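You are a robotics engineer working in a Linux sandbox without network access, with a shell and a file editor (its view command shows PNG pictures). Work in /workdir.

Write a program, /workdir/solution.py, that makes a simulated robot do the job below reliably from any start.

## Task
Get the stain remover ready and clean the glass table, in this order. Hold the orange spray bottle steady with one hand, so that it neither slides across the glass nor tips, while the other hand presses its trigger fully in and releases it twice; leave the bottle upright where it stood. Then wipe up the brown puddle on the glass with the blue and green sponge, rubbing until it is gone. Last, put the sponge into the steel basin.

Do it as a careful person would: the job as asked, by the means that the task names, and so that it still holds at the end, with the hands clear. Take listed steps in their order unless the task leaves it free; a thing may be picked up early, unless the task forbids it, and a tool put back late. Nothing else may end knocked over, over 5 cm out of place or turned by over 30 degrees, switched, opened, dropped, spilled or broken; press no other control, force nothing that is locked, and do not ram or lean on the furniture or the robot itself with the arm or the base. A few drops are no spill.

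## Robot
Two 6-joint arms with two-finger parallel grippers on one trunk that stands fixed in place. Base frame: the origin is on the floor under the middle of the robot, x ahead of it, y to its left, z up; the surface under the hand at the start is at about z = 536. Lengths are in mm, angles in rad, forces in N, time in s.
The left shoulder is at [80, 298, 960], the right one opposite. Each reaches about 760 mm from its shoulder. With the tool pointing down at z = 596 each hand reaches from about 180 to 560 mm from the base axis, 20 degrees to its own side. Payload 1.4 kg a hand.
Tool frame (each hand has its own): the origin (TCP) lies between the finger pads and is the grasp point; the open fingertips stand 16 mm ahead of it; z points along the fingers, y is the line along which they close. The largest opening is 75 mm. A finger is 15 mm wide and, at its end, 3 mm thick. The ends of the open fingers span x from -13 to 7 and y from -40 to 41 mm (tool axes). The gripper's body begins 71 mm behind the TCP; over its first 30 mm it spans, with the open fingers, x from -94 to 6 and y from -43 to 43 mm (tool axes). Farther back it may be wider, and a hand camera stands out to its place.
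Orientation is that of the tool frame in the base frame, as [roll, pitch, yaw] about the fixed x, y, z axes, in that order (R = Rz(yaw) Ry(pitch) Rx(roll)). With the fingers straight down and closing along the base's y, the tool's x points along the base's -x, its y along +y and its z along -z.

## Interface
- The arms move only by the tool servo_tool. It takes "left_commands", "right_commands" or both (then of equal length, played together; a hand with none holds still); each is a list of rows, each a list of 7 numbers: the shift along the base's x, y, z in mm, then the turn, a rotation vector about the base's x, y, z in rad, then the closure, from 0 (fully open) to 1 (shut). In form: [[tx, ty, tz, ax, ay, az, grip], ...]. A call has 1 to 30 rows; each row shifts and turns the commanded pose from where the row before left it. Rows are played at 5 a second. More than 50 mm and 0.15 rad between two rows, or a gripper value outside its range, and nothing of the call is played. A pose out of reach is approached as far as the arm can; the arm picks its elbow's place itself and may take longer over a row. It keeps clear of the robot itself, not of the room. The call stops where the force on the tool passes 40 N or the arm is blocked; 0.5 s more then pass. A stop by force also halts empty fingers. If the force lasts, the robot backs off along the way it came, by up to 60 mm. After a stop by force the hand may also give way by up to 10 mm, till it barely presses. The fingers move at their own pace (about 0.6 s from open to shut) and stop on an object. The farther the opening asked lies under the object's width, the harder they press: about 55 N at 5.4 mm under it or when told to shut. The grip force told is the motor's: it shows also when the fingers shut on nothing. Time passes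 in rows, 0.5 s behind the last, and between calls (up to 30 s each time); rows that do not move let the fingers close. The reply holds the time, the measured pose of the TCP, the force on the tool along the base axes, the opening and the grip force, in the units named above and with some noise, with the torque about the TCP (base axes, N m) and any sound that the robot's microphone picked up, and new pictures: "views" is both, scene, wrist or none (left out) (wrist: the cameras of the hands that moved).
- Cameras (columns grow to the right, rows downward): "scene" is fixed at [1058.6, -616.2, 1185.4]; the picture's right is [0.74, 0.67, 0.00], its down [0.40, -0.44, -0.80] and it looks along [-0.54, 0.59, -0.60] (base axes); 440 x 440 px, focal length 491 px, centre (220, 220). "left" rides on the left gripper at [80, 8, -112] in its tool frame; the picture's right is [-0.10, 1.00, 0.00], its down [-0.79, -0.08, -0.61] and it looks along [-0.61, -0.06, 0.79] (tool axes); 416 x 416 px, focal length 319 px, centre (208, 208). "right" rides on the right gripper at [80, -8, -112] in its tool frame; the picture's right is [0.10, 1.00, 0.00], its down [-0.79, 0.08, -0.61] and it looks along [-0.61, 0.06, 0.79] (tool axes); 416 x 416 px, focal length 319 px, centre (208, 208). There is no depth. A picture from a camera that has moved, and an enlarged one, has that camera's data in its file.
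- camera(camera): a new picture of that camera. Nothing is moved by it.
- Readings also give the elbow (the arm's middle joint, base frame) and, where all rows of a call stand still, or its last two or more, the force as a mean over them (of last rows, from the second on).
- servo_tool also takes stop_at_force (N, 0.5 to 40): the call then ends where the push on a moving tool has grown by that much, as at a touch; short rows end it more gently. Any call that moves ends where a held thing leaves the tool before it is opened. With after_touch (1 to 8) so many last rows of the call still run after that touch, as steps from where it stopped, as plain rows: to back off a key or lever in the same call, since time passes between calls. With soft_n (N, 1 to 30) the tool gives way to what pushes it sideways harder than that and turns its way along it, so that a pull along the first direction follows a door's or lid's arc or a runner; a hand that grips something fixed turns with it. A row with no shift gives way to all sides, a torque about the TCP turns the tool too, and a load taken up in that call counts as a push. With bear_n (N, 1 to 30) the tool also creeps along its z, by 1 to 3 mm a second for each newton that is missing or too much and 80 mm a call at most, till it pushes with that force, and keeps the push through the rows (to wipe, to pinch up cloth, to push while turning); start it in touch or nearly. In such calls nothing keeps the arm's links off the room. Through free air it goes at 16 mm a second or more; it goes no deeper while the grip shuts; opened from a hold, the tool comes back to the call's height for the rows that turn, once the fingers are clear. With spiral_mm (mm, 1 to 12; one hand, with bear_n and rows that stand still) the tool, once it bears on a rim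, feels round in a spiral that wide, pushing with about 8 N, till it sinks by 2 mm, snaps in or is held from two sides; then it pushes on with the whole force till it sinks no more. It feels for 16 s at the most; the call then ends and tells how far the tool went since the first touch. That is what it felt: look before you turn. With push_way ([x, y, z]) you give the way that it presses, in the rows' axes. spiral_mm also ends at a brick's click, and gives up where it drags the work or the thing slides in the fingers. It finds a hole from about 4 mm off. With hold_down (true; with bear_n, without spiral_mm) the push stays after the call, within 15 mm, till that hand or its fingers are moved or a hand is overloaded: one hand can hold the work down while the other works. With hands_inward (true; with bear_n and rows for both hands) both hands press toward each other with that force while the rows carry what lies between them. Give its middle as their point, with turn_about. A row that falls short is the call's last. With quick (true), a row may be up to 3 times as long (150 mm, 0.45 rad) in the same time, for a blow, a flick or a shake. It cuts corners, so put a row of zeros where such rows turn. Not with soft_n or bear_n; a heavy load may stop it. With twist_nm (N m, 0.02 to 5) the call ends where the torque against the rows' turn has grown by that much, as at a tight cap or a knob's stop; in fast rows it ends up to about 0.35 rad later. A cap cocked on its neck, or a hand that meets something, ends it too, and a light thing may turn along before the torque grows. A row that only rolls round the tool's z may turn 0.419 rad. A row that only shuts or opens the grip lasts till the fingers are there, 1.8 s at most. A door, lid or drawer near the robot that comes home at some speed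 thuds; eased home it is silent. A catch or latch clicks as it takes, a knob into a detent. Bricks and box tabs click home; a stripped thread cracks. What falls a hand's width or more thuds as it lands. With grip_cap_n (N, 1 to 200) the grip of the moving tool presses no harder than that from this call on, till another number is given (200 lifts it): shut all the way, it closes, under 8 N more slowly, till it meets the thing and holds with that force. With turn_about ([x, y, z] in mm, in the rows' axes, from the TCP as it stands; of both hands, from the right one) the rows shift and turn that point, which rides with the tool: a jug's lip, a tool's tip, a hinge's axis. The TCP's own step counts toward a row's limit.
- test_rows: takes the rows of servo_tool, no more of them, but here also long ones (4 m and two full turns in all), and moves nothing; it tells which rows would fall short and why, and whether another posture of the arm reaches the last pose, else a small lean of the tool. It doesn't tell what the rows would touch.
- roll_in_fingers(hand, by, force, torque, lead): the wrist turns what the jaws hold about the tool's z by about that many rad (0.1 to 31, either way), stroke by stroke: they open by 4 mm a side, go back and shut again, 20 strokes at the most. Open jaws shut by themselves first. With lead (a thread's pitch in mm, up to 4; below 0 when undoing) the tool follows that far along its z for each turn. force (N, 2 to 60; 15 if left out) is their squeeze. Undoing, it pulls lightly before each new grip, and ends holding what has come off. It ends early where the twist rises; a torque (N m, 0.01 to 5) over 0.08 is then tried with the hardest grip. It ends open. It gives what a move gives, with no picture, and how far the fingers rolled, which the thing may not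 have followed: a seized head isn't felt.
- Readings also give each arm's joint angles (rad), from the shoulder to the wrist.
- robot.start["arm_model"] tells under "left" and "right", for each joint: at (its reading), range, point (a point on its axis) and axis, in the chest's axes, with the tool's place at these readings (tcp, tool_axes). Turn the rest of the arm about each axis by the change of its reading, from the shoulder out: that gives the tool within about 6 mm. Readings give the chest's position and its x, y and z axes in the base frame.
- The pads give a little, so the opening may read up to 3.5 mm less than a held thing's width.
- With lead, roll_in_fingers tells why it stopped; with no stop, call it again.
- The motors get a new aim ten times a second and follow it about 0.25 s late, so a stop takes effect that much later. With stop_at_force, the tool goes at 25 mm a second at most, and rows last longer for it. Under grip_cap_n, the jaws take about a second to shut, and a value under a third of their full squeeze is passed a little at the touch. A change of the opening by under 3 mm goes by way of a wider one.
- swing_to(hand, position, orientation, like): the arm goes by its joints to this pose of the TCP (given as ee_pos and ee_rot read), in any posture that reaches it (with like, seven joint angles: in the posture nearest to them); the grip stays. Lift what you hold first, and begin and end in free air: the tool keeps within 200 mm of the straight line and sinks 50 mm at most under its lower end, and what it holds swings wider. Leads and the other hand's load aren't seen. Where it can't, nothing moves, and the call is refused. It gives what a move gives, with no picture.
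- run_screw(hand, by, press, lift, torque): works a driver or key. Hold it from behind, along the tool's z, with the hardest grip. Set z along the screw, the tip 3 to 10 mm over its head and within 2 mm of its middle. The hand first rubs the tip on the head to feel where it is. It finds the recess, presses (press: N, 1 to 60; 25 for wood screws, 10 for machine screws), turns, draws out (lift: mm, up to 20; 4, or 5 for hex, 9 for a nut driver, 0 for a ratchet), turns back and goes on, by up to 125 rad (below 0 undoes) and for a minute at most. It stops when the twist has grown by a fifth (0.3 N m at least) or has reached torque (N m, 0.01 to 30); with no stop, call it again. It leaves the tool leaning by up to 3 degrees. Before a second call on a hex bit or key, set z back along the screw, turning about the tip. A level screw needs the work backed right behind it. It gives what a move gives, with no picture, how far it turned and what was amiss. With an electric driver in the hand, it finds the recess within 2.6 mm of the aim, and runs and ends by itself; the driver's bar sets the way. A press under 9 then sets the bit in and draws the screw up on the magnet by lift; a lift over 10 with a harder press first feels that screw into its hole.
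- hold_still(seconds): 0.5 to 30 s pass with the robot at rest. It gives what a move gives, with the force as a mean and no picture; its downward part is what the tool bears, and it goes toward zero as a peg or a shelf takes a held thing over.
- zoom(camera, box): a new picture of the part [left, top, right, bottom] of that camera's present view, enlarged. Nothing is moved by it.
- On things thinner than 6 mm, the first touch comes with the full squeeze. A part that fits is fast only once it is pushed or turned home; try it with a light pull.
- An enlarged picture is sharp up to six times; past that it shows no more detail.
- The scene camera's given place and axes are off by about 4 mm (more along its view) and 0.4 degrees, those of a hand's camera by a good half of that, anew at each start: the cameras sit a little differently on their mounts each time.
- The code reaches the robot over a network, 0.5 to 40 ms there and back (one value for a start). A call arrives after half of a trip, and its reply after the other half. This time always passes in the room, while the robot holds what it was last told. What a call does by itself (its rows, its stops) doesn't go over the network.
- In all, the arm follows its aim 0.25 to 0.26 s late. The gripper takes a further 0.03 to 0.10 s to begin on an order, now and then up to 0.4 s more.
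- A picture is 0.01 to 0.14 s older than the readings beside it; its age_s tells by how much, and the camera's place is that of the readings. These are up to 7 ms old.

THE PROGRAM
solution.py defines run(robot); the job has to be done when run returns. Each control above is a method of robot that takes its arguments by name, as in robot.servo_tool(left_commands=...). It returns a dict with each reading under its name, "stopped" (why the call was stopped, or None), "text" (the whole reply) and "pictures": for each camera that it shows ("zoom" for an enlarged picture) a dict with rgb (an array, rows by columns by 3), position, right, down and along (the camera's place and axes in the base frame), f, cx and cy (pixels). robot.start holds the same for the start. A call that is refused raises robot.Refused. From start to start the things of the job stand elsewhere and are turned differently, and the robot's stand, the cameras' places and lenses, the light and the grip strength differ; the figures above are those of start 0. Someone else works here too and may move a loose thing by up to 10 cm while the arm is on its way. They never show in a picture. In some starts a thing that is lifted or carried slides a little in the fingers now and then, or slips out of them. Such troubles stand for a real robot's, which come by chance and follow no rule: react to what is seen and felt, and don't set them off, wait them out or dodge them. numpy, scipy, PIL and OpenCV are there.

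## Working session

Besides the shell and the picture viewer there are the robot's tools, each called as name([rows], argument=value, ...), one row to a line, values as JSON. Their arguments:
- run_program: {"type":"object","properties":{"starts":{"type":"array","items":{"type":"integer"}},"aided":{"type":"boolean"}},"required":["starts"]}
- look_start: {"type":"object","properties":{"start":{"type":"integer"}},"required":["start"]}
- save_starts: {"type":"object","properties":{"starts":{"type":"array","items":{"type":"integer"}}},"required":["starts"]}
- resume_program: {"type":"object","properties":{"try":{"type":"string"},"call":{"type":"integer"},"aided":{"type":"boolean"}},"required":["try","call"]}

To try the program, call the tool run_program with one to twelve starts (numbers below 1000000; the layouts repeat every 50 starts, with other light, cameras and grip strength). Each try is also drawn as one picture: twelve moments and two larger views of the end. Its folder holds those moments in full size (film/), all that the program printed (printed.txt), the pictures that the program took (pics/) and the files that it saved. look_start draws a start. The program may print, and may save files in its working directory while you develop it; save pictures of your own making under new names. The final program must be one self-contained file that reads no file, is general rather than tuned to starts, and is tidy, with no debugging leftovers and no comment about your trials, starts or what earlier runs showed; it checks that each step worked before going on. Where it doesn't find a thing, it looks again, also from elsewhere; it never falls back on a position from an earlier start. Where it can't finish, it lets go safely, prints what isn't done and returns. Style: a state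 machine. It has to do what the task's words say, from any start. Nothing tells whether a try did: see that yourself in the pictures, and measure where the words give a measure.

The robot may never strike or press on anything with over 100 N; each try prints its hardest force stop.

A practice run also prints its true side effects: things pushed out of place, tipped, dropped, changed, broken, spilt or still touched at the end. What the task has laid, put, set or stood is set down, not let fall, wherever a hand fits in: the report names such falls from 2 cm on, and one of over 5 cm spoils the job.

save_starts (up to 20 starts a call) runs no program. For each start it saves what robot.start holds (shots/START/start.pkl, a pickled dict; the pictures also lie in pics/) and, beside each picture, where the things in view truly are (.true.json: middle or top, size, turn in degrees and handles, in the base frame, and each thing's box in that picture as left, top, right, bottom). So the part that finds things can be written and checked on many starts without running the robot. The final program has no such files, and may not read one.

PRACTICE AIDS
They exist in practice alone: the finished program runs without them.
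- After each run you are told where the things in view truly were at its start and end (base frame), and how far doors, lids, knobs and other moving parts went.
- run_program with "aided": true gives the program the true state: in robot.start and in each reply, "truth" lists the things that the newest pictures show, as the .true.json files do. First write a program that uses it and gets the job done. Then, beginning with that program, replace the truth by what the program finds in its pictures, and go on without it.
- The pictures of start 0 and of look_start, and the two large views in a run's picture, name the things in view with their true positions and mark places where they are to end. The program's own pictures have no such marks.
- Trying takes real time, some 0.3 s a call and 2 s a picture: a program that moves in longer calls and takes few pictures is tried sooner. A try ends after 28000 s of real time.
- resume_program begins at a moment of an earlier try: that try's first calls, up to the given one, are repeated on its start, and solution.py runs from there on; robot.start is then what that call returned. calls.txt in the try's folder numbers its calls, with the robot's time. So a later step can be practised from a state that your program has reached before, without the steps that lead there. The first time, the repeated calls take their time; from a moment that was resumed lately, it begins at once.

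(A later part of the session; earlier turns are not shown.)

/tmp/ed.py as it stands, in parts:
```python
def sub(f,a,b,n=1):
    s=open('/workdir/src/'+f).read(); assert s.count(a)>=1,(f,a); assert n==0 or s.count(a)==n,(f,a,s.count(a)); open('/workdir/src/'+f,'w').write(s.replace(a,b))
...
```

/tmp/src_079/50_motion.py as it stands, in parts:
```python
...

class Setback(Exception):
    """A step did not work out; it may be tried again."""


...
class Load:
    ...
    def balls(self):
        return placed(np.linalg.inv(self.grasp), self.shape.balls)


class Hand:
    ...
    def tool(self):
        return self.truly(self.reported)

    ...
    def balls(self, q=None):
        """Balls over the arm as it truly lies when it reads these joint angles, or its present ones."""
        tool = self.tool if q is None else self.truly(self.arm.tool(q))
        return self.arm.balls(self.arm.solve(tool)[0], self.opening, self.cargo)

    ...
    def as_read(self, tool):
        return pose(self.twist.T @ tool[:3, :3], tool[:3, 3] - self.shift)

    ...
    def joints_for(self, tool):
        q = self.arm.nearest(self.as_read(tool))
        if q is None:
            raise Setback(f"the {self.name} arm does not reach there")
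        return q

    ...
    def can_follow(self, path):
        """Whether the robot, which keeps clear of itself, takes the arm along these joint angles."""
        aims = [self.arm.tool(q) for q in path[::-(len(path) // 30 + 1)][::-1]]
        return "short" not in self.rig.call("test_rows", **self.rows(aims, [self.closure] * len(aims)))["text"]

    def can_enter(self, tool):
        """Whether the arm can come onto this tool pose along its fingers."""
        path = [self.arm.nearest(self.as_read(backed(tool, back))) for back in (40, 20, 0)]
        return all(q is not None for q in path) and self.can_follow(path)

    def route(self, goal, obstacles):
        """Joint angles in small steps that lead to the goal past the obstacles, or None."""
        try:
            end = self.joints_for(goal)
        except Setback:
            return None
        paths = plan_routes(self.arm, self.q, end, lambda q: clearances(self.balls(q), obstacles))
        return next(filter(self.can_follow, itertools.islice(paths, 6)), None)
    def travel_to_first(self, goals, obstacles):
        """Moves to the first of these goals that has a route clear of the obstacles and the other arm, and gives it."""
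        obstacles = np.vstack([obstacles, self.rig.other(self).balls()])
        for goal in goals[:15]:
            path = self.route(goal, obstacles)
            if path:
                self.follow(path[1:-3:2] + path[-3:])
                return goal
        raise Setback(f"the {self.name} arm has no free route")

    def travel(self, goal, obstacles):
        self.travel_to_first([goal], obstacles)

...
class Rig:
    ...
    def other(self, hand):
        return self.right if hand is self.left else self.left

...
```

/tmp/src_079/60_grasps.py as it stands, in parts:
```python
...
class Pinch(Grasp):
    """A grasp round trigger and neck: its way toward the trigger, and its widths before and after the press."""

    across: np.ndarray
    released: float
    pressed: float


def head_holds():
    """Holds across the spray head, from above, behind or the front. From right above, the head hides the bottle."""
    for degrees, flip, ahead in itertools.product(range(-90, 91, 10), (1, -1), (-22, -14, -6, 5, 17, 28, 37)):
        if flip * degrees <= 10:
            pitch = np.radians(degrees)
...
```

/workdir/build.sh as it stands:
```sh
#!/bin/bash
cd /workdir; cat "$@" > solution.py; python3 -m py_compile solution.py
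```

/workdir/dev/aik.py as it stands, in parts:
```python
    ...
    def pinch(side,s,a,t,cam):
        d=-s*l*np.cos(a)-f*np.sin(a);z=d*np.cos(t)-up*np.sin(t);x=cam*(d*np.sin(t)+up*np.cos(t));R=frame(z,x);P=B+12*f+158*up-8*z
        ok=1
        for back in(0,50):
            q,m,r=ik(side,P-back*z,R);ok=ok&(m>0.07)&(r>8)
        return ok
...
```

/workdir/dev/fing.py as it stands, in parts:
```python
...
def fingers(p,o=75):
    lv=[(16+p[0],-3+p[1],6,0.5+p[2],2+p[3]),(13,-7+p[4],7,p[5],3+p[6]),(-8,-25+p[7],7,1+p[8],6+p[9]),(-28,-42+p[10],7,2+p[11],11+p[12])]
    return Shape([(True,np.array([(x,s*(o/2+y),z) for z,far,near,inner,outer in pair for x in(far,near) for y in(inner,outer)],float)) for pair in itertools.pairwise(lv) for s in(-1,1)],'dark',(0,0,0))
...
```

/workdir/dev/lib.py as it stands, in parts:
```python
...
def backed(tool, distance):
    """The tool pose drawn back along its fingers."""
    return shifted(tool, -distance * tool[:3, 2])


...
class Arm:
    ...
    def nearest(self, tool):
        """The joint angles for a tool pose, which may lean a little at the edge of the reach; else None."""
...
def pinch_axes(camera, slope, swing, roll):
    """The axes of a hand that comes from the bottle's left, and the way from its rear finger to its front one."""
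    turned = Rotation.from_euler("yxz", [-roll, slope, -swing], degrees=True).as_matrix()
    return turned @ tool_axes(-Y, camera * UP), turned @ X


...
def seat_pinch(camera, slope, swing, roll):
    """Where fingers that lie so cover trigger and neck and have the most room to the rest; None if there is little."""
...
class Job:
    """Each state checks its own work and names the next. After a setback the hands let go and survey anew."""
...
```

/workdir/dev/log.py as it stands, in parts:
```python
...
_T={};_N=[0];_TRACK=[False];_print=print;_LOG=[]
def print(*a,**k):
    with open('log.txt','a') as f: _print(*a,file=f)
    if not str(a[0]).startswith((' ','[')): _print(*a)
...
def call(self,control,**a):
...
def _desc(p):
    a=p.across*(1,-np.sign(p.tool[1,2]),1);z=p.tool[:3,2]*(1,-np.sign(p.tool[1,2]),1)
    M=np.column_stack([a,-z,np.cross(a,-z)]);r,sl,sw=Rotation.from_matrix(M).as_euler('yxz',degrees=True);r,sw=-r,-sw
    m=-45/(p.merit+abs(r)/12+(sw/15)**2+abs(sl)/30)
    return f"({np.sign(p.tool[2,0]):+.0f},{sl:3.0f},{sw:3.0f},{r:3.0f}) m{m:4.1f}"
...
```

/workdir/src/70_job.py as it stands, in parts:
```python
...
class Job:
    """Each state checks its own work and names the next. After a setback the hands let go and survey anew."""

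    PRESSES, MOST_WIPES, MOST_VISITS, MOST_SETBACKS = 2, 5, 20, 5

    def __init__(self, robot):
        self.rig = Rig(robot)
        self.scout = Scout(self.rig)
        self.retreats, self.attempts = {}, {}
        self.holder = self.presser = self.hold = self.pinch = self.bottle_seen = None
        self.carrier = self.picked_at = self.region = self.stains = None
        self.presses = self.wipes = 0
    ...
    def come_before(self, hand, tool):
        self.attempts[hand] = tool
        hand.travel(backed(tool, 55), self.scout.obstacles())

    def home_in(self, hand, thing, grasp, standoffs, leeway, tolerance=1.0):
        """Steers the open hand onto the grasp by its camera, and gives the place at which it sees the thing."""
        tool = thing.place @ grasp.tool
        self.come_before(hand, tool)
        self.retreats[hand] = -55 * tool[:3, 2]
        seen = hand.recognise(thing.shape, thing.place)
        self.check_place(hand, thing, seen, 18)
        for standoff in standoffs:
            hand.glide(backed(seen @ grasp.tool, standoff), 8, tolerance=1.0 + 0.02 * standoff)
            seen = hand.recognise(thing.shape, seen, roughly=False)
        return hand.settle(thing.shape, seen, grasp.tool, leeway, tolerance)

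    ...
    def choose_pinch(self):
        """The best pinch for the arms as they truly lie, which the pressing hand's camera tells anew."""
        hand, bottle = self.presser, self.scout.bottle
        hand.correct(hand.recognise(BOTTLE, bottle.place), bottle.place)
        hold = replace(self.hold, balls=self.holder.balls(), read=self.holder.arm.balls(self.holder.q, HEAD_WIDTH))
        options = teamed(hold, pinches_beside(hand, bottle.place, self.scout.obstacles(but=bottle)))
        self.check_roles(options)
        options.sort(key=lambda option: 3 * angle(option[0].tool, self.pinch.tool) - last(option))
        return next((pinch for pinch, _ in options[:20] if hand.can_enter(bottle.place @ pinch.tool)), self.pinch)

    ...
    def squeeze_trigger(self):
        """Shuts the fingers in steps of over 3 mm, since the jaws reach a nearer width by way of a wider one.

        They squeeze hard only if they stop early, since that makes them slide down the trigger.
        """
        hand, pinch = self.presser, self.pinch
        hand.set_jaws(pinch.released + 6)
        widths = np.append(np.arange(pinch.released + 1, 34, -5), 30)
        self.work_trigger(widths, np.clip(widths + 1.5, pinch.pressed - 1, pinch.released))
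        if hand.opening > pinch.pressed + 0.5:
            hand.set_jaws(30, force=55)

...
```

```bash
cd /workdir; grep -E "home|Setback|test_rows" runs/085_start724/log.txt | cut -c1-200 | uniq -w 12 | head -80; echo; grep -E "home|Setback|test_rows" runs/085_start524/log.txt | cut -c1-200| head -50; echo;  grep -E "home|Setback|test_rows" runs/085_start1068/log.txt | cut -c1-200| head -50
```

```text
     home right [ 17.9   0.  216. ] z [-0.17, -0.0, -0.98]  room0.49 gap13
Setback while taking hold of the bottle: the right hand does not see the orange thing where it was
     home left [ 19.5   0.  215.5] z [-0.5, -0.0, -0.87]  room0.30 gap44
   ! text 86 test_rows right hand would fall short: row 3 (row 3: the arm would meet the other arm; short by 12.0 mm and 0.0 rad; no clear posture reaches the last pose from here; it does with the too
   ! text 87 test_rows right hand would fall short: row 3 (row 3: the arm would meet the other arm; short by 10.0 mm and 0.0 rad; no clear posture reaches the last pose from here; it does with the too
   ! text 89 test_rows right hand would fall short: row 9, 10, 11, 12, 13, 14, 15, 16, 17 (row 9: the arm would meet the other arm; short by 4.0 mm and 0.105 rad; another posture of the arm reaches th
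   ! text 90 test_rows right hand would fall short: row 9, 10, 11, 12, 13, 14, 15, 16, 17 (row 9: the arm would meet the other arm; short by 4.0 mm and 0.105 rad; another posture of the arm reaches th
   ! text 91 test_rows right hand would fall short: row 9, 10, 11, 12, 13, 14, 15, 16, 17 (row 9: the arm would meet the other arm; short by 4.0 mm and 0.105 rad; another posture of the arm reaches th
   ! text 92 test_rows right hand would fall short: row 9, 10, 11, 12, 13, 14, 15, 16, 17 (row 9: the arm would meet the other arm; short by 4.0 mm and 0.105 rad; another posture of the arm reaches th
   ! text 93 test_rows right hand would fall short: row 9, 10, 11, 12, 13, 14, 15, 16, 17 (row 9: the arm would meet the other arm; short by 4.0 mm and 0.105 rad; another posture of the arm reaches th
   ! text 94 test_rows right hand would fall short: row 9, 10, 11, 12, 13, 14, 15, 16, 17 (row 9: the arm would meet the other arm; short by 4.0 mm and 0.105 rad; another posture of the arm reaches th
Setback while reaching for the trigger: the right arm has no free route
     home left [ 19.5   0.  215.5] z [-0.5, -0.0, -0.87]  room0.36 gap41
   ! text 151 test_rows right hand would fall short: row 3 (row 3: the arm would meet the other arm; short by 12.0 mm and 0.0 rad; no clear posture reaches the last pose from here; it does with the to
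Setback while reaching for the trigger: the right arm has no free route
     home left [ 19.5   0.  215.5] z [-0.5, -0.0, -0.87]  room0.36 gap40
   ! text 220 test_rows right hand would fall short: row 3 (row 3: the arm would meet the other arm; short by 11.0 mm and 0.0 rad; no clear posture reaches the last pose from here; it does with the to
Setback while reaching for the trigger: the right arm has no free route
     home left [  7.5   0.  214. ] z [-0.5, -0.0, -0.87]  room0.28 gap36
   ! text 284 test_rows right hand would fall short: row 3 (row 3: the arm would meet the other arm; short by 17.0 mm and 0.0 rad; no clear posture reaches the last pose from here; it does with the to
   ! text 290 test_rows right hand would fall short: row 2, 3 (row 2: the arm would meet the other arm; short by 11.0 mm and 0.0 rad; no clear posture reaches the last pose from here; it does with the
     home right [  9.3  -1.5 141.8] z [-0.57, -0.82, -0.07] (-1,  4, 35,-10) m 5.5 room0.09 gap18
Setback while reaching for the trigger: the right hand stays 18 mm off its grasp
     home right [-18.3   0.  209.8] z [0.87, 0.0, -0.5]  room0.29 gap-1
     home left [ 14.5   3.5 158.1] z [0.1, -0.84, -0.53] (+1, 32, -7,  0) m 4.7 room0.14 gap15

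     home right [  5.    0.  214.6] z [0.0, 0.0, -1.0]  room0.63 gap3
   ! text 45 test_rows left hand would fall short: row 10, 11, 12, 13, 14, 15, 16, 17, 18 (row 10: the arm would meet the robot's body; short by 5.0 mm and 0.017 rad; no clear posture reaches the last
   ! text 46 test_rows left hand would fall short: row 10, 11, 12, 13 (row 10: the arm would meet the robot's body; short by 5.0 mm and 0.017 rad; no clear posture reaches the last pose from here; it 
   ! text 47 test_rows left hand would fall short: row 10, 11, 12, 13 (row 10: the arm would meet the robot's body; short by 4.0 mm and 0.017 rad; no clear posture reaches the last pose from here; it 
   ! text 48 test_rows left hand would fall short: row 10, 11, 12, 13 (row 10: the arm would meet the robot's body; short by 5.0 mm and 0.017 rad; no clear posture reaches the last pose from here; it 
   ! text 49 test_rows left hand would fall short: row 10, 11, 12, 13 (row 10: the arm would meet the robot's body; short by 4.0 mm and 0.017 rad; no clear posture reaches the last pose from here; it 
   ! text 50 test_rows left hand would fall short: row 10, 11, 12, 13 (row 10: the arm would meet the robot's body; short by 4.0 mm and 0.017 rad; no clear posture reaches the last pose from here; it 
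Setback while reaching for the trigger: the left arm has no free route
     home right [  4.1   0.  214.5] z [0.17, 0.0, -0.98]  room0.66 gap23
   ! text 97 test_rows left hand would fall short: row 10 (row 10: the arm would meet the robot's body; short by 3.0 mm and 0.017 rad; no clear posture reaches the last pose from here; it does with th
   ! text 98 test_rows left hand would fall short: row 10 (row 10: the arm would meet the robot's body; short by 3.0 mm and 0.017 rad; no clear posture reaches the last pose from here; it does with th
   ! text 99 test_rows left hand would fall short: row 10 (row 10: the arm would meet the robot's body; short by 3.0 mm and 0.017 rad; no clear posture reaches the last pose from here; it does with th
   ! text 100 test_rows left hand would fall short: row 10 (row 10: the arm would meet the robot's body; short by 3.0 mm and 0.017 rad; no clear posture reaches the last pose from here; it does with t
   ! text 101 test_rows left hand would fall short: row 10 (row 10: the arm would meet the robot's body; short by 3.0 mm and 0.017 rad; no clear posture reaches the last pose from here; it does with t
   ! text 102 test_rows left hand would fall short: row 10 (row 10: the arm would meet the robot's body; short by 3.0 mm and 0.017 rad; no clear posture reaches the last pose from here; it does with t
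Setback while reaching for the trigger: the left arm has no free route
     home left [ 19.5   0.  215.5] z [-0.5, -0.0, -0.87]  room0.29 gap58
   ! text 155 test_rows right hand would fall short: row 1, 2, 3, 4, 5, 6 (row 1: the arm would meet the other arm; short by 14.0 mm and 0.0 rad; another posture of the arm reaches the last pose)
     home right [ 12.6   2.5 146.4] z [-0.46, -0.87, -0.14] (-1,  8, 28,-10) m 6.2 room0.11 gap14
Setback while reaching for the trigger: the right hand stays 5 mm off its grasp
     home right [  5.    0.  214.6] z [0.0, 0.0, -1.0]  room0.59 gap7
     home left [ 14.2   5.4 158.6] z [0.11, -0.91, -0.41] (+1, 24, -7, -0) m 6.1 room0.14 gap24

     home right [  5.    0.  214.6] z [0.0, 0.0, -1.0]  room0.31 gap29
   ! text 40 test_rows left hand would fall short: row 1, 2, 3 (row 1: the arm would meet the other arm; short by 53.0 mm and 0.122 rad; another posture of the arm reaches the last pose)
   ! text 42 test_rows left hand would fall short: row 4, 5, 6, 7, 8, 9 (row 4: the arm would meet the other arm; short by 3.0 mm and 0.017 rad; another posture of the arm reaches the last pose)
   ! text 43 test_rows left hand would fall short: row 4, 5, 6, 7, 8, 9 (row 4: the arm would meet the other arm; short by 3.0 mm and 0.017 rad; another posture of the arm reaches the last pose)
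   ! text 44 test_rows left hand would fall short: row 4, 5, 6, 7, 8, 9 (row 4: the arm would meet the other arm; short by 3.0 mm and 0.017 rad; another posture of the arm reaches the last pose)
   ! text 45 test_rows left hand would fall short: row 4, 5, 6, 7, 8, 9 (row 4: the arm would meet the other arm; short by 3.0 mm and 0.017 rad; another posture of the arm reaches the last pose)
   ! text 46 test_rows left hand would fall short: row 4, 5, 6, 7, 8, 9 (row 4: the arm would meet the other arm; short by 3.0 mm and 0.017 rad; another posture of the arm reaches the last pose)
   ! text 47 test_rows left hand would fall short: row 4, 5, 6, 7, 8, 9 (row 4: the arm would meet the other arm; short by 3.0 mm and 0.017 rad; another posture of the arm reaches the last pose)
Setback while reaching for the trigger: the left arm has no free route
     home left [ -7.7   0.  212.9] z [0.34, 0.0, -0.94]  room0.32 gap37
     home right [ 15.3   0.3 159.3] z [0.34, 0.9, -0.28] (+1, 16,-21, -0) m 4.5 room0.15 gap27
```

```bash
cd /workdir/dev; cat ../src/[0-9]* > lib.py; python3 -c "
from lib import *
for lie in [(1,32,35,0),(1,24,35,10),(1,24,35,20),(-1,0,35,-10),(-1,12,35,-10),(-1,8,28,-10),(-1,12,28,-10),(-1,4,28,-10),(1,24,28,0),(1,24,28,10),(1,24,28,20),(1,24,-14,20),(1,40,-14,20),(1,48,-21,20),(1,48,21,-20),(1,48,0,10),(1,16,-21,0)]:
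    p=seat_pinch(*lie);a=pinch_axes(*lie)[1]
    print(lie,a.round(2),round(np.degrees(np.arctan2(a[1],a[0]))),p and (round(p.released-p.pressed,1),round(p.merit,1)))
"
```

```text
(1, 32, 35, 0) [ 0.82 -0.57  0.  ] -35 (np.float64(8.6), np.float64(-12.5))
(1, 24, 35, 10) [ 0.77 -0.62  0.16] -39 (np.float64(8.4), np.float64(-13.7))
(1, 24, 35, 20) [ 0.69 -0.65  0.31] -43 (np.float64(8.0), np.float64(-17.7))
(-1, 0, 35, -10) [ 0.81 -0.56 -0.17] -35 (np.float64(10.5), np.float64(-12.5))
(-1, 12, 35, -10) [ 0.83 -0.54 -0.17] -33 (np.float64(12.3), np.float64(-22.4))
(-1, 8, 28, -10) [ 0.88 -0.44 -0.17] -27 (np.float64(11.3), np.float64(-11.8))
(-1, 12, 28, -10) [ 0.89 -0.43 -0.17] -26 (np.float64(12.1), np.float64(-14.2))
(-1, 4, 28, -10) [ 0.88 -0.45 -0.17] -27 (np.float64(11.3), np.float64(-11.3))
(1, 24, 28, 0) [ 0.88 -0.47  0.  ] -28 (np.float64(9.3), np.float64(-10.3))
(1, 24, 28, 10) [ 0.84 -0.52  0.16] -32 (np.float64(9.1), np.float64(-11.1))
(1, 24, 28, 20) [ 0.76 -0.56  0.31] -36 (np.float64(8.8), np.float64(-15.6))
(1, 24, -14, 20) [0.95 0.09 0.31] 6 (np.float64(10.7), np.float64(-11.0))
(1, 40, -14, 20) [0.96 0.01 0.26] 1 (np.float64(10.7), np.float64(-11.1))
(1, 48, -21, 20) [0.97 0.1  0.23] 6 (np.float64(10.7), np.float64(-18.4))
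(1, 48, 21, -20) [ 0.97 -0.1  -0.23] -6 (np.float64(12.3), np.float64(-21.7))
(1, 48, 0, 10) [ 0.98 -0.13  0.12] -7 (np.float64(10.6), np.float64(-9.5))
(1, 16, -21, 0) [0.93 0.36 0.  ] 21 (np.float64(11.8), np.float64(-12.5))
```

```bash
cd /workdir; cat /tmp/ed.py; cp -r src /tmp/src_083; PYTHONPATH=/tmp python3 - <<'EOF'
from ed import sub, between
sub('60_grasps.py','''    released: float
    pressed: float
''','''    released: float
    pressed: float

    @property
    def oblique(self):
        """Whether the fingers close so far off the trigger's own way that friction takes up much of their force."""
        return abs(self.across[1]) > 0.46
''')
sub('70_job.py','''        They squeeze hard only if they stop early, since that makes them slide down the trigger.''',
'''        They squeeze hard only if they lie oblique or stop early, since that makes them slide down the trigger.''')
sub('70_job.py','''        if hand.opening > pinch.pressed + 0.5:''','''        if pinch.oblique or hand.opening > pinch.pressed + 0.5:''')
sub('70_job.py','2, 5, 20, 5','2, 5, 30, 8')
sub('70_job.py','''        return next((pinch for pinch, _ in options[:20] if hand.can_enter(bottle.place @ pinch.tool)), self.pinch)''',
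'''        obstacles = self.scout.obstacles()
        open_ones = (pinch for pinch, _ in options[:20] if hand.can_enter(bottle.place @ pinch.tool, obstacles))
        return next(open_ones, self.pinch)''')
sub('70_job.py','hand.travel(backed(tool, 55), self.scout.obstacles())','hand.travel(backed(tool, RUN_IN), self.scout.obstacles())')
sub('70_job.py','self.retreats[hand] = -55 * tool[:3, 2]','self.retreats[hand] = -RUN_IN * tool[:3, 2]')
sub('50_motion.py','''class Setback(Exception):''','''RUN_IN = 55.0


class Setback(Exception):''')
sub('50_motion.py','''    def can_enter(self, tool):
        """Whether the arm can come onto this tool pose along its fingers."""
        path = [self.arm.nearest(self.as_read(backed(tool, back))) for back in (40, 20, 0)]
        return all(q is not None for q in path) and self.can_follow(path)

    def route(self, goal, obstacles):
        """Joint angles in small steps that lead to the goal past the obstacles, or None."""
        try:
            end = self.joints_for(goal)
        except Setback:
            return None
''','''    def can_enter(self, tool, obstacles):
        """Whether the arm can come before this tool pose past the obstacles, and onto it along its fingers."""
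        path = [self.arm.nearest(self.as_read(backed(tool, back))) for back in (40, 20, 0)]
        reaches = all(q is not None for q in path) and self.can_follow(path)
        return reaches and self.route(backed(tool, RUN_IN), obstacles) is not None

    def route(self, goal, obstacles):
        """Joint angles in small steps that lead to the goal past the obstacles and the other arm, or None."""
        end = self.arm.nearest(self.as_read(goal))
        if end is None:
            return None
        obstacles = np.vstack([obstacles, self.rig.other(self).balls()])
''')
sub('50_motion.py','''        """Moves to the first of these goals that has a route clear of the obstacles and the other arm, and gives it."""
        obstacles = np.vstack([obstacles, self.rig.other(self).balls()])
''','''        """Moves to the first of these goals that has a route, and gives it."""
''')
EOF
grep -n "\.route(\|can_enter" src/*; cat src/65_scout.py; cat src/62_sponge.py
```

```text
def sub(f,a,b,n=1):
    s=open('/workdir/src/'+f).read(); assert s.count(a)>=1,(f,a); assert n==0 or s.count(a)==n,(f,a,s.count(a)); open('/workdir/src/'+f,'w').write(s.replace(a,b))
def between(f,a,b,new):
    s=open('/workdir/src/'+f).read(); i=s.index(a); j=s.index(b,i); open('/workdir/src/'+f,'w').write(s[:i]+new+s[j:])
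src/50_motion.py:175:    def can_enter(self, tool, obstacles):
src/50_motion.py:179:        return reaches and self.route(backed(tool, RUN_IN), obstacles) is not None
src/50_motion.py:193:            path = self.route(goal, obstacles)
src/70_job.py:217:        open_ones = (pinch for pinch, _ in options[:20] if hand.can_enter(bottle.place @ pinch.tool, obstacles))
# --------------------------------------------------------------------------- keeping track of the things

class Scout:
    """Finds the things with the scene camera or, where that fails, with a hand's, and keeps their places."""

    UNKNOWN = np.array([[450.0, 0.0, TABLE_Z + 235 - 5000, 5000.0]])
    LOOKOUTS, NEAR = 5, 135.0

    def __init__(self, rig):
        self.rig = rig
        self.bottle = self.basin = self.sponge = None
        self.parking = {hand: self.parking_for(hand.arm) for hand in rig.hands}

    def parking_for(self, arm):
        """The tool pose above the things at which the arm hides the least from the scene camera."""
        points = np.vstack([WORK_AREA, WORK_AREA[np.abs(WORK_AREA[:, 1]) < 220] + 180 * UP])

        def merit(tool):
            q, room = arm.solve(tool)
            balls = arm.balls(q)
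            is_free = room > 0.1 and clearances(balls, self.UNKNOWN).min() > 20
            return is_free, round(unblocked(self.rig.camera.origin, points, balls).mean(), 2)

        spots = itertools.product((330, 380, 280), (330, 430, 230, 130), (900, 1000))
        return max((pointing_down((x, y * arm.side, z)) for x, y, z in spots), key=merit)

    def things(self, but=None):
        return [thing for thing in (self.bottle, self.basin, self.sponge) if thing and thing is not but]

    def obstacles(self, but=None):
        """Balls over the things; till bottle and basin are found, one that covers all that may stand there."""
        return np.vstack([thing.balls for thing in self.things(but)]) if self.bottle and self.basin else self.UNKNOWN

    def park(self, hand):
        if distance(hand.reported, self.parking[hand]) > 30:
            hand.rest()
            hand.travel(hand.truly(self.parking[hand]), self.obstacles())

    def without(self, things, view):
        for thing in filter(None, things):
            view.hide(thing.place, thing.shape.solids, 6 / max(view.depth(thing.middle), 100))
        return view

    def lookouts(self, points):
        """Hands and tool poses above the things, with scores for how many of the points their cameras show."""
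        points = points[::len(points) // 80 + 1]
        screens = [thing.balls for thing in self.things()]
        for hand, x, y, yaw, tilt in itertools.product(self.rig.hands, range(240, 561, 80), range(-400, 401, 80),
                                                       (-0.7, 0, 0.7), (-0.3, 0, 0.3)):
            azimuth = np.arctan2(y - hand.arm.root[1], x - hand.arm.root[0])
            tool = pointing_down((x, y, TABLE_Z + 300), azimuth + yaw) @ pose(turn(tilt * Y))
            if hand.room(tool) > 0.1 and not any(distance(tool, old) < 100 for old in hand.tried[-2:]):
                balls = np.vstack([hand.arm.balls(hand.arm.solve(tool)[0]), self.rig.other(hand).balls()])
                hand.camera.place = hand.eye_at(tool)
                score = hand.camera.would_show(points, np.vstack([balls, *screens])).mean()
                if self.bottle:
                    score *= 1 + hand.camera.would_show(self.bottle.balls[:, :3], balls).mean() ** 4
                yield hand, tool, score - 0.03 * (abs(yaw) + abs(tilt))

    def look_over(self, points):
        """A hand's view of these points. Where the bottle shows in it, that tells how the camera truly lies."""
        lookouts = sorted(self.lookouts(points), key=last, reverse=True)
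        hand = lookouts[0][0]
        tools = [tool for owner, tool, _ in lookouts if owner is hand]
        hand.tried.append(hand.travel_to_first(tools, self.obstacles()))
        view = hand.look()
        if self.bottle:
            with contextlib.suppress(Setback):
                hand.correct(hand.recognise(BOTTLE, self.bottle.place, view), self.bottle.place)
                view.place = hand.eye_at(hand.tool)
        self.park(hand)
        return view

    def search(self, name, sight, screens):
        """What `sight` finds in the scene view, or else in hand views of the parts that were not seen yet."""
        unseen = WORK_AREA
        for attempt in range(1 + self.LOOKOUTS):
            view = self.without(screens, self.look_over(unseen) if attempt else self.rig.look())
            thing = sight(view)
            if thing:
                return thing
            unseen = unseen[~view.shows(unseen)]
            unseen = unseen if len(unseen) > 2 else WORK_AREA
        raise Setback(f"the {name} is not to be seen")

    def sight(self, shapes, view, screens):
        """The thing of one of these shapes that the view shows, or None. Its last place is looked at first."""
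        fits = [(None, 0.68)]
        known = [thing.place[:3, 3] for thing in self.things()
                 if thing.shape.tint == shapes[0].tint and view.shows(thing.balls[:, :3]).any()]
        for spot in known + likely_spots(shapes[0], view, [hand.arm.root for hand in self.rig.hands]):
            close = view
            if view.fixed:
                close = self.without(screens, self.rig.look(spot + shapes[0].middle, 70 + shapes[0].size.max() / 2))
            fits += [fit_on_table(shape, close, spot) for shape in shapes]
            if max(map(last, fits)) > 0.8:
                break
        return max(fits, key=last)[0]

    def sight_bottle(self, view):
        return self.sight([BOTTLE], view, [])

    def sight_sponge(self, view):
        return self.sight(SPONGES, view, [self.bottle])

    def sight_basin(self, view):
        """The basin that the view shows, or None. Far from its last place it has to show more plainly."""
        basin, score = find_rim(view)
        if view.fixed:
            basin, score = find_rim(self.without([self.bottle], self.rig.look(basin.middle, 190)))
        is_far = self.basin is not None and distance(basin.place, self.basin.place) > self.NEAR
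        return basin if score > (0.6 if is_far else 0.47) else None

    def sight_again(self, thing):
        """The thing as the scene camera shows it at or near its last place, or None."""
        screens = [] if thing is self.bottle else [self.bottle]
        sighted = self.sight([thing.shape], self.without(screens, self.rig.look()), screens)
        return sighted if sighted and distance(sighted.place, thing.place) < self.NEAR else None

    def find_bottle(self):
        self.bottle = self.search("bottle", self.sight_bottle, [])

    def find_basin(self):
        self.basin = self.search("basin", self.sight_basin, [self.bottle])

    def find_sponge(self):
        self.sponge = self.search("sponge", self.sight_sponge, [self.bottle])

    def glance(self):
        """Follows bottle and basin, as far as the scene camera sees them, in case someone has moved them."""
        view = self.rig.look()
        self.bottle = self.sight_bottle(view) or self.bottle
        self.basin = self.sight_basin(self.without([self.bottle], view)) or self.basin

    def find_puddle(self):
        """The table's cells around the puddle, and its points."""
        stains = Stains()
        stains.add(self.without(self.things(), self.rig.look()))
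        patch, whole = stains.puddle()
        if patch is not None:
            closer = Stains()
            closer.add(self.without(self.things(), self.rig.look(Stains.GRID[patch].mean(0), 170)))
            stains = closer if closer.puddle()[1] else stains
        for _ in range(self.LOOKOUTS):
            patch, whole = stains.puddle()
            if whole:
                break
            near = np.linalg.norm(Stains.GRID - self.bottle.place[:3, 3], axis=2) < 330
            wanted = ~stains.seen & (near if patch is None else stains.widened(patch, 90))
            stains.add(self.without(self.things(), self.look_over(Stains.GRID[wanted if wanted.any() else near])))
        patch, whole = stains.puddle()
        if patch is None:
            raise Setback("the puddle is not to be seen")
        region = stains.widened(patch, 14)
        return region, stains.remains(region)

    def find_remains(self, region):
        """The points of the region that are still brown."""
        stains = Stains()
        stains.add(self.without(self.things(), self.rig.look(Stains.GRID[region].mean(0), 170)))
        covered = np.any([cdist(Stains.GRID[region], thing.balls[:, :3]).min(1) < 45 for thing in self.things()], 0)
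        for _ in range(2):
            unseen = ~stains.seen[region] & ~covered
            if unseen.mean() > 0.01:
                stains.add(self.without(self.things(), self.look_over(Stains.GRID[region][unseen])))
        return stains.remains(region)

    def sponge_is_in_basin(self):
        return (shows_sponge_in(self.basin, self.rig.look(self.basin.middle, 190)) or
                shows_sponge_in(self.basin, self.look_over(apply(self.basin.place, ring(30, 50, 50)))))


# --------------------------------------------------------------------------- plans for the sponge

SPONGE_STANDOFF, LIFT, OVER_RIM = 45.0, 45.0, BASIN_HEIGHT + 35.0
SPONGE_LEEWAY, SPONGE_TOLERANCE = (9.0, 6.0, 4.0), 3.5
DEEP, SHALLOW = 27.0, 19.0


@dataclass
class Squeeze(Grasp):
    """A grasp on the sponge, and its load once that has settled between the pads; one kind gives one load."""

    load: Load
    kind: tuple


def sponge_grasps(shape, depths=(DEEP,), leans=(0, -8, 8, -15, 15)):
    """Grasps from above across the sponge's width. For more reach they tilt, lean or lie off its middle."""
    tips = np.array(list(itertools.product((-5, 7), (-40, 40), [16])))
    for flip, tilt, back, depth, lean in itertools.product((1, -1), range(-40, 21, 10), (-18, 0, 20), depths, leans):
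        upright = turn(np.radians(flip * tilt) * Y) @ tool_axes(-UP, -flip * X)
        axes = turn(np.radians(lean) * X) @ upright
        x, y, _ = axes @ (4, 0, -5) - flip * back * X
        z = shape.size[2] - depth - (tips @ axes.T)[:, 2].min()
        yield Squeeze(pose(axes, (x, y, z)), -abs(tilt) / 12 - abs(lean) / 2 - abs(back) / 12 - (DEEP - depth) / 3,
                      Load(shape, pose(upright, (x, 0, z))), (tilt, back, depth))


def held_width(shape):
    """The opening at which the fingers hold the soft sponge without crushing it."""
    return 0.585 * shape.size[1]


def zigzag(low, high):
    """Strokes to and fro along y, lane by lane, that take the sponge over this rectangle."""
    inset = min(15.0, (high[0] - low[0]) / 2)
    lanes = np.linspace(low[0] + inset, high[0] - inset, int((high[0] - low[0] - 2 * inset) / 30) + 2)
    stroke = np.linspace(low[1] - 15, high[1] + 15, int((high[1] - low[1] + 30) / 12) + 2)
    return np.array([(x, y, 0) for x in lanes for y in (*stroke, *stroke[::-1])])


def kept_clear(shifts, balls, obstacles, margin):
    """The shifts of these balls, each drawn toward the freest spot near them till it keeps the margin; or None."""
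    contacts = (obstacles[None] - balls[:, None] * (1, 1, 1, -1)).reshape(-1, 4)
    contacts = contacts[np.linalg.norm(contacts[:, :3], axis=1) - contacts[:, 3] < 180]

    def room(points):
        return (cdist(points, contacts[:, :3]) - contacts[:, 3]).min(1, initial=np.inf)

    spots = np.vstack([shifts, shifts.mean(0) + ring(0, 60, 60)])
    anchor = spots[room(spots).argmax()]
    steps = anchor + np.linspace(0, 1, 51)[:, None, None] * (shifts - anchor)
    free = np.logical_and.accumulate([room(step) > margin for step in steps]).sum(0)
    return steps[free - 1, np.arange(len(shifts))] if free.all() else None


def rubbing(shape, track, points):
    """How well the sponge rubs each point along this track in its own axes, from 0 to 1; its edge counts little."""
    inside = (shape.size / 2 - np.abs(points[:, None] - track[1:]))[..., :2].min(2)
    return np.minimum(ramp(inside, 6, 20) @ np.linalg.norm(np.diff(track, axis=0), axis=1) / 50, 1)


def plan_wipe(hand, load, points, obstacles, margin):
    """Tool poses that rub the sponge over these points, which of the points they cover, and a score; or None."""
    plans = []
    for yaw in np.radians(range(0, 360, 15)):
        frame = standing(*points.mean(0)[:2], yaw)
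        tool = frame @ load.grasp
        if hand.room(tool) < 0.1:
            continue
        q, local = hand.arm.solve(tool)[0], apply(np.linalg.inv(frame), points)
        balls = hand.arm.balls(q, held_width(load.shape), load.balls - [0, 0, 0, 14])
        shifts = kept_clear(zigzag(local.min(0), local.max(0)) @ frame[:3, :3].T, balls, obstacles, margin)
        if shifts is None:
            continue
        tools = [shifted(tool, shift) for shift in shifts]
        if all(hand.room(raised(tool, height)) > 0.03 for tool in tools[::3] for height in (-15, LIFT)):
            rubbed = rubbing(load.shape, shifts @ frame[:3, :3], local)
            plans.append((tools, rubbed > 0.5, 300 * rubbed.mean() - abs(q[5])))
    return max(plans, key=last, default=None)


def pressed_down(arm, tools, depth):
    """The aims that bear on the table along these tool poses. Strokes away from the shoulder dig in, so they ease."""
    for before, tool in itertools.pairwise(tools):
        outward = (before - tool)[:3, 3] @ arm.inward(tool) / max(distance(before, tool), 1)
        yield raised(tool, np.interp(outward, (0.3, 0.9), (0, 11)) - depth)


def plan_stowing(hand, load, basin, obstacles):
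    """The tool pose that lays the load into the basin, and a score; or None.

    For more reach the load may touch down on one end, or else be let go just over the floor.
    """
    inward = hand.arm.inward(basin.place)
    facing = np.arctan2(inward[1], inward[0]) - heading(load.grasp)
    ways = []
    for yaw, tip in itertools.product((0, -0.2, 0.2), np.radians(range(-45, 21, 5))):
        axes = turn(tip * np.cross(inward, UP)) @ turn((facing + yaw) * UP)
        lowest = (np.vstack(load.shape.solids) @ axes.T)[:, 2].min()
        for offset, height in itertools.product(range(-12, 61, 12), (0, 10, 20)):
            place = pose(axes, offset * inward + (BASIN_FLOOR - lowest + height) * UP)
            if gaps(placed(place, load.shape.balls), BASIN.balls).min() > 0:
                fall = apply(place, load.shape.middle)[2] - load.shape.middle[2] - BASIN_FLOOR
                ways.append(Grasp(place @ load.grasp, -abs(offset) / 25 - (fall / 7) ** 2 - height / 3))
    options = [(basin.place @ way.grasp.tool, way.score + 0.2 * min(gaps(way.balls, basin.balls).min(), 30))
               for way in reachable(hand, ways, basin.place, 0, OPEN, obstacles, ample_room=0.13)]
    return max((option for option in options if hand.room(raised(option[0], OVER_RIM)) > 0.03),
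               key=last, default=None)


def pickings(hand, grasps, sponge, obstacles):
    """The options among these grasps on the sponge, best first. Nothing should hide it from the hand's camera."""
    options = reachable(hand, grasps, sponge.place, SPONGE_STANDOFF, OPEN, obstacles, ample_room=0.18)
    corners, screens = apply(sponge.place, sponge.shape.solids[0][2::5]), obstacles + [0, 0, 0, 10]
    for option in options:
        tools = (backed(sponge.place @ option.grasp.tool, back) for back in (0, SPONGE_STANDOFF))
        option.score -= 12 * sum(1 - unblocked(hand.eye_at(tool)[:3, 3], corners, screens).mean() for tool in tools)
    return sorted(options, key=lambda option: -option.score)


def plan_pick(hands, sponge, obstacles, depths, plan_use):
    """The hand and grasp that best serve a use, which `plan_use(hand, load)` plans and scores; or None."""
    options = []
    for hand in hands:
        kinds = {}
        for option in pickings(hand, sponge_grasps(sponge.shape, depths), sponge, obstacles):
            kinds.setdefault(option.grasp.kind, option)
        for option in kinds.values():
            use = plan_use(hand, option.grasp.load)
            if use:
                options.append((hand, option.grasp, option.score + last(use)))
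    return max(options, key=last, default=None)


def plan_handover(giver, taker, takings, ground, keep_off, obstacles):
    """Places of the sponge, best first, at which the giver can set it down and the taker has one of its takings.

    They lie within the hull of the `ground` points; best in the scene camera's sight and off the `keep_off` points.
    """
    walls = ConvexHull(ground[:, :2]).equations
    spots = level_grid(TABLE_Z, 25.0).reshape(-1, 3)
    spots = spots[(spots[:, :2] @ walls[:, :2].T + walls[:, 2]).max(1) < 0]
    spots = spots[np.max([np.linalg.norm((spots - hand.arm.root)[:, :2], axis=1) for hand in (giver, taker)], 0) < 600]
    options = []
    for spot, yaw in itertools.product(spots, np.radians(range(0, 360, 20))):
        place = standing(*spot[:2], yaw)
        giving = reachable(giver, [Grasp(giver.load.grasp, 0)], place, LIFT, OPEN, obstacles)
        sponge = Thing(giver.load.shape, place)
        if giving and gaps(sponge.balls, obstacles).min() > 30:
            taking = pickings(taker, takings, sponge, obstacles)
            if taking:
                apart = np.linalg.norm(keep_off - spot, axis=1).min()
                shown = unblocked(giver.rig.camera.origin, sponge.balls[:, :3], obstacles + [0, 0, 0, 15]).mean()
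                options.append((place, giving[0].score + taking[0].score + min(apart, 70) / 8 + 4 * shown))
    return [place for place, _ in sorted(options, key=last, reverse=True)]
```

```bash
cd /workdir; cat >> dev/log.py <<'EOF'
_sq=Job.squeeze_trigger
def _squeeze(self):
    _sq(self)
    if self.rig.robot.start.get('truth'):
        self.rig.call('camera',camera='scene')
        print('PRESS',_desc(self.pinch),self.presser.opening,self.presser.squeeze,_T.get('small spray bottle trigger',{}).get('now'))
Job.squeeze_trigger=_squeeze
EOF
./build.sh src/[0-9]* dev/log.py; awk 'length>120' src/*
```

```text
(no output)
```

run_program(starts=[1018,524,724,1068,729,1074,1060,1077,1071,1070,1059,1054], aided=true)

```text
start 1018: the program ran to its end; ended at 229 s after 177 calls; force stops 0; side effects: none; picture: runs/086_start1018/film.png
truly, at the start (base frame, mm): small spray bottle middle [444.0, -39.0, 648.0], turned 78.0 degrees; small spray bottle trigger middle [438.0, -69.0, 716.0], turned to -0.0 degrees (shut 0.0, open 20.0); sponge middle [508.0, 146.0, 552.0]; steel basin middle [494.0, -320.0, 575.0], turned 72.0 degrees
truly, at the end (base frame, mm): small spray bottle middle [444.0, -40.0, 648.0], turned 76.0 degrees; small spray bottle trigger middle [437.0, -70.0, 716.0], turned to -0.0 degrees (shut 0.0, open 20.0); sponge middle [495.0, -304.0, 556.0]; steel basin middle [494.0, -320.0, 575.0], turned 72.0 degrees
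truly, parts that move: small spray bottle trigger turns from 0 (shut) to 20 (open) degrees: -0 at the start, -0 to 20 on the way, -0 at the end
PRESS (+1, 24, 35, 10) m 6.8 49.3 53.6 20.0
PRESS (+1, 24, 35, 10) m 6.8 48.7 54.3 20.0
The job is done.

start 524: the program ran to its end; ended at 217 s after 185 calls; force stops 0; side effects: none; picture: runs/086_start524/film.png
truly, at the start (base frame, mm): small spray bottle middle [449.0, -118.0, 648.0], turned -81.0 degrees; small spray bottle trigger middle [444.0, -88.0, 716.0], turned to -0.0 degrees (shut 0.0, open 20.0); sponge middle [540.0, 151.0, 552.0]; steel basin middle [659.0, -270.0, 575.0], turned -125.0 degrees
truly, at the end (base frame, mm): small spray bottle middle [448.0, -116.0, 648.0], turned -81.0 degrees; small spray bottle trigger middle [443.0, -86.0, 716.0], turned to -0.0 degrees (shut 0.0, open 20.0); sponge middle [646.0, -273.0, 556.0]; steel basin middle [659.0, -270.0, 575.0], turned -125.0 degrees
truly, parts that move: small spray bottle trigger turns from 0 (shut) to 20 (open) degrees: -0 at the start, -0 to 20 on the way, -0 at the end
PRESS (-1,  8, 21,-10) m 6.4 48.6 23.7 20.0
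PRESS (-1,  8, 21,-10) m 6.4 48.8 26.1 20.0
The job is done.

start 724: the program ran to its end; ended at 376 s after 368 calls; force stops 0; side effects: none; picture: runs/086_start724/film.png
truly, at the start (base frame, mm): small spray bottle middle [449.0, -118.0, 648.0], turned -81.0 degrees; small spray bottle trigger middle [444.0, -88.0, 716.0], turned to -0.0 degrees (shut 0.0, open 20.0); sponge middle [540.0, 151.0, 552.0]; steel basin middle [659.0, -270.0, 575.0], turned -125.0 degrees
truly, at the end (base frame, mm): small spray bottle middle [447.0, -116.0, 648.0], turned -82.0 degrees; small spray bottle trigger middle [443.0, -86.0, 716.0], turned to -0.0 degrees (shut 0.0, open 20.0); sponge middle [655.0, -279.0, 556.0]; steel basin middle [659.0, -270.0, 575.0], turned -125.0 degrees
truly, parts that move: small spray bottle trigger turns from 0 (shut) to 20 (open) degrees: -0 at the start, -0 to 20 on the way, -0 at the end
Setback while taking hold of the bottle: the right hand does not see the orange thing where it was
Setback while reaching for the trigger: the right hand stays 16 mm off its grasp
PRESS (+1, 32, -7,  0) m 4.7 48.2 23.8 20.0
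PRESS (+1, 32, -7,  0) m 4.7 48.0 27.2 20.0
The job is done.

start 1068: the program ran to its end; ended at 237 s after 191 calls; force stops 0; side effects: none; picture: runs/086_start1068/film.png
truly, at the start (base frame, mm): small spray bottle middle [444.0, -39.0, 648.0], turned 78.0 degrees; small spray bottle trigger middle [438.0, -69.0, 716.0], turned to -0.0 degrees (shut 0.0, open 20.0); sponge middle [508.0, 146.0, 552.0]; steel basin middle [494.0, -320.0, 575.0], turned 72.0 degrees
truly, at the end (base frame, mm): small spray bottle middle [444.0, -40.0, 648.0], turned 76.0 degrees; small spray bottle trigger middle [437.0, -70.0, 716.0], turned to -0.0 degrees (shut 0.0, open 20.0); sponge middle [501.0, -311.0, 556.0]; steel basin middle [494.0, -320.0, 575.0], turned 72.0 degrees
truly, parts that move: small spray bottle trigger turns from 0 (shut) to 20 (open) degrees: -0 at the start, -0 to 20 on the way, -0 at the end
PRESS (+1, 32, 35, -0) m 7.5 46.6 48.6 20.0
PRESS (+1, 32, 35, -0) m 7.5 46.4 54.0 20.0
The job is done.

start 729: the program ran to its end; ended at 227 s after 165 calls; force stops 0; side effects: none; picture: runs/086_start729/film.png
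truly, at the start (base frame, mm): small spray bottle middle [580.0, -32.0, 648.0], turned -27.0 degrees; sponge middle [506.0, 186.0, 552.0]; steel basin middle [465.0, -240.0, 575.0], turned 178.0 degrees
truly, at the end (base frame, mm): small spray bottle middle [581.0, -31.0, 648.0], turned -28.0 degrees; small spray bottle trigger middle [554.0, -16.0, 716.0], turned to -0.0 degrees (shut 0.0, open 20.0); sponge middle [459.0, -236.0, 556.0]; steel basin middle [465.0, -240.0, 575.0], turned 178.0 degrees
truly, parts that move: small spray bottle trigger turns from 0 (shut) to 20 (open) degrees: -0 at the start, -0 to 20 on the way, -0 at the end
PRESS (-1,  0, 35,-10) m 7.3 44.5 48.7 20.0
PRESS (-1,  0, 35,-10) m 7.3 45.7 46.3 20.0
The job is done.

start 1074: the program ran to its end; ended at 229 s after 184 calls; force stops 0; side effects: none; picture: runs/086_start1074/film.png
truly, at the start (base frame, mm): small spray bottle middle [449.0, -118.0, 648.0], turned -81.0 degrees; small spray bottle trigger middle [444.0, -88.0, 716.0], turned to -0.0 degrees (shut 0.0, open 20.0); sponge middle [540.0, 151.0, 552.0]; steel basin middle [659.0, -270.0, 575.0], turned -125.0 degrees
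truly, at the end (base frame, mm): small spray bottle middle [448.0, -117.0, 648.0], turned -82.0 degrees; small spray bottle trigger middle [444.0, -87.0, 716.0], turned to -0.0 degrees (shut 0.0, open 20.0); sponge middle [648.0, -287.0, 556.0]; steel basin middle [659.0, -270.0, 575.0], turned -125.0 degrees
truly, parts that move: small spray bottle trigger turns from 0 (shut) to 20 (open) degrees: -0 at the start, -0 to 20 on the way, -0 at the end
PRESS (+1, 40, -7,  0) m 3.6 47.3 24.3 20.0
PRESS (+1, 40, -7,  0) m 3.6 47.8 24.5 20.0
The job is done.

start 1060: the program ran to its end; ended at 240 s after 198 calls; force stops 0; side effects: none; picture: runs/086_start1060/film.png
truly, at the start (base frame, mm): small spray bottle middle [459.0, 33.0, 648.0], turned -138.0 degrees; small spray bottle trigger middle [482.0, 53.0, 716.0], turned to -0.0 degrees (shut 0.0, open 20.0); sponge middle [560.0, 197.0, 552.0]; steel basin middle [619.0, -243.0, 575.0], turned 119.0 degrees
truly, at the end (base frame, mm): small spray bottle middle [458.0, 32.0, 648.0], turned -137.0 degrees; small spray bottle trigger middle [480.0, 53.0, 716.0], turned to -0.0 degrees (shut 0.0, open 20.0); sponge middle [613.0, -228.0, 556.0]; steel basin middle [619.0, -243.0, 575.0], turned 119.0 degrees
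truly, parts that move: small spray bottle trigger turns from 0 (shut) to 20 (open) degrees: -0 at the start, -0 to 20 on the way, -0 at the end
PRESS (-1, 12, 28,-10) m 4.7 46.6 29.2 20.0
PRESS (-1, 12, 28,-10) m 4.7 45.8 29.2 20.0
The job is done.

start 1077: the program ran to its end; ended at 236 s after 176 calls; force stops 0; side effects: none; picture: runs/086_start1077/film.png
truly, at the start (base frame, mm): small spray bottle middle [403.0, -105.0, 648.0], turned 112.0 degrees; small spray bottle trigger middle [414.0, -133.0, 716.0], turned to -0.0 degrees (shut 0.0, open 20.0); sponge middle [481.0, 198.0, 552.0]; steel basin middle [587.0, -387.0, 575.0], turned -136.0 degrees
truly, at the end (base frame, mm): small spray bottle middle [402.0, -105.0, 648.0], turned 111.0 degrees; small spray bottle trigger middle [413.0, -134.0, 716.0], turned to -0.0 degrees (shut 0.0, open 20.0); sponge middle [575.0, -375.0, 556.0]; steel basin middle [587.0, -387.0, 575.0], turned -136.0 degrees
truly, parts that move: small spray bottle trigger turns from 0 (shut) to 20 (open) degrees: -0 at the start, -0 to 20 on the way, -0 at the end
PRESS (+1, 48, -7, 10) m 5.3 52.9 25.4 20.0
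PRESS (+1, 48, -7, 10) m 5.3 52.5 24.5 20.0
The job is done.

start 1071: the program ran to its end; ended at 216 s after 181 calls; force stops 0; side effects: none; picture: runs/086_start1071/film.png
truly, at the start (base frame, mm): small spray bottle middle [410.0, -121.0, 648.0], turned 152.0 degrees; small spray bottle trigger middle [437.0, -135.0, 716.0], turned to -0.0 degrees (shut 0.0, open 20.0); sponge middle [626.0, 228.0, 552.0]; steel basin middle [676.0, -208.0, 575.0], turned 2.0 degrees
truly, at the end (base frame, mm): small spray bottle middle [411.0, -120.0, 648.0], turned 151.0 degrees; small spray bottle trigger middle [438.0, -135.0, 716.0], turned to -0.0 degrees (shut 0.0, open 20.0); sponge middle [648.0, -222.0, 557.0]; steel basin middle [676.0, -208.0, 575.0], turned 2.0 degrees
truly, parts that move: small spray bottle trigger turns from 0 (shut) to 20 (open) degrees: -0 at the start, -0 to 20 on the way, -0 at the end
PRESS (+1, 24, -7, 10) m 6.5 54.6 51.2 20.0
PRESS (+1, 24, -7, 10) m 6.5 54.9 50.1 20.0
The job is done.

start 1070: the program ran to its end; ended at 224 s after 174 calls; force stops 0; side effects: none; picture: runs/086_start1070/film.png
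truly, at the start (base frame, mm): small spray bottle middle [591.0, 164.0, 648.0], turned 77.0 degrees; small spray bottle trigger middle [584.0, 135.0, 716.0], turned to -0.0 degrees (shut 0.0, open 20.0); sponge middle [546.0, 410.0, 552.0]; steel basin middle [518.0, -265.0, 575.0], turned 160.0 degrees
truly, at the end (base frame, mm): small spray bottle middle [588.0, 165.0, 648.0], turned 77.0 degrees; small spray bottle trigger middle [582.0, 135.0, 716.0], turned to -0.0 degrees (shut 0.0, open 20.0); sponge middle [518.0, -253.0, 556.0]; steel basin middle [518.0, -265.0, 575.0], turned 160.0 degrees
truly, parts that move: small spray bottle trigger turns from 0 (shut) to 20 (open) degrees: -0 at the start, -0 to 20 on the way, -0 at the end
PRESS (-1, 12,  0, 10) m 3.4 54.1 53.8 20.0
PRESS (-1, 12,  0, 10) m 3.4 54.4 24.3 20.0
The job is done.

start 1059: the program ran to its end; ended at 222 s after 165 calls; force stops 0; side effects: none; picture: runs/086_start1059/film.png
truly, at the start (base frame, mm): small spray bottle middle [597.0, 39.0, 648.0], turned 55.0 degrees; small spray bottle trigger middle [579.0, 14.0, 716.0], turned to -0.0 degrees (shut 0.0, open 20.0); sponge middle [482.0, 255.0, 552.0]; steel basin middle [467.0, -302.0, 575.0], turned -13.0 degrees
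truly, at the end (base frame, mm): small spray bottle middle [599.0, 41.0, 648.0], turned 55.0 degrees; small spray bottle trigger middle [581.0, 15.0, 716.0], turned to -0.0 degrees (shut 0.0, open 20.0); sponge middle [476.0, -306.0, 556.0]; steel basin middle [467.0, -302.0, 575.0], turned -13.0 degrees
truly, parts that move: small spray bottle trigger turns from 0 (shut) to 20 (open) degrees: -0 at the start, -0 to 20 on the way, -0 at the end
PRESS (-1,  8, 21,-10) m 6.4 45.3 24.7 20.0
PRESS (-1,  8, 21,-10) m 6.4 46.3 23.8 20.0
The job is done.

start 1054: the program ran to its end; ended at 238 s after 181 calls; force stops 0; side effects: none; picture: runs/086_start1054/film.png
truly, at the start (base frame, mm): small spray bottle middle [534.0, -51.0, 648.0], turned 15.0 degrees; small spray bottle trigger middle [505.0, -59.0, 716.0], turned to -0.0 degrees (shut 0.0, open 20.0); sponge middle [492.0, 289.0, 552.0]; steel basin middle [508.0, -353.0, 575.0], turned -135.0 degrees
truly, at the end (base frame, mm): small spray bottle middle [534.0, -51.0, 648.0], turned 15.0 degrees; small spray bottle trigger middle [504.0, -59.0, 716.0], turned to -0.0 degrees (shut 0.0, open 20.0); sponge middle [513.0, -353.0, 556.0]; steel basin middle [508.0, -353.0, 575.0], turned -135.0 degrees
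truly, parts that move: small spray bottle trigger turns from 0 (shut) to 20 (open) degrees: -0 at the start, -0 to 20 on the way, -0 at the end
PRESS (-1,  8,  7, -0) m 5.1 51.7 25.1 20.0
PRESS (-1,  8,  7, -0) m 5.1 51.5 24.9 20.0
The job is done.
```

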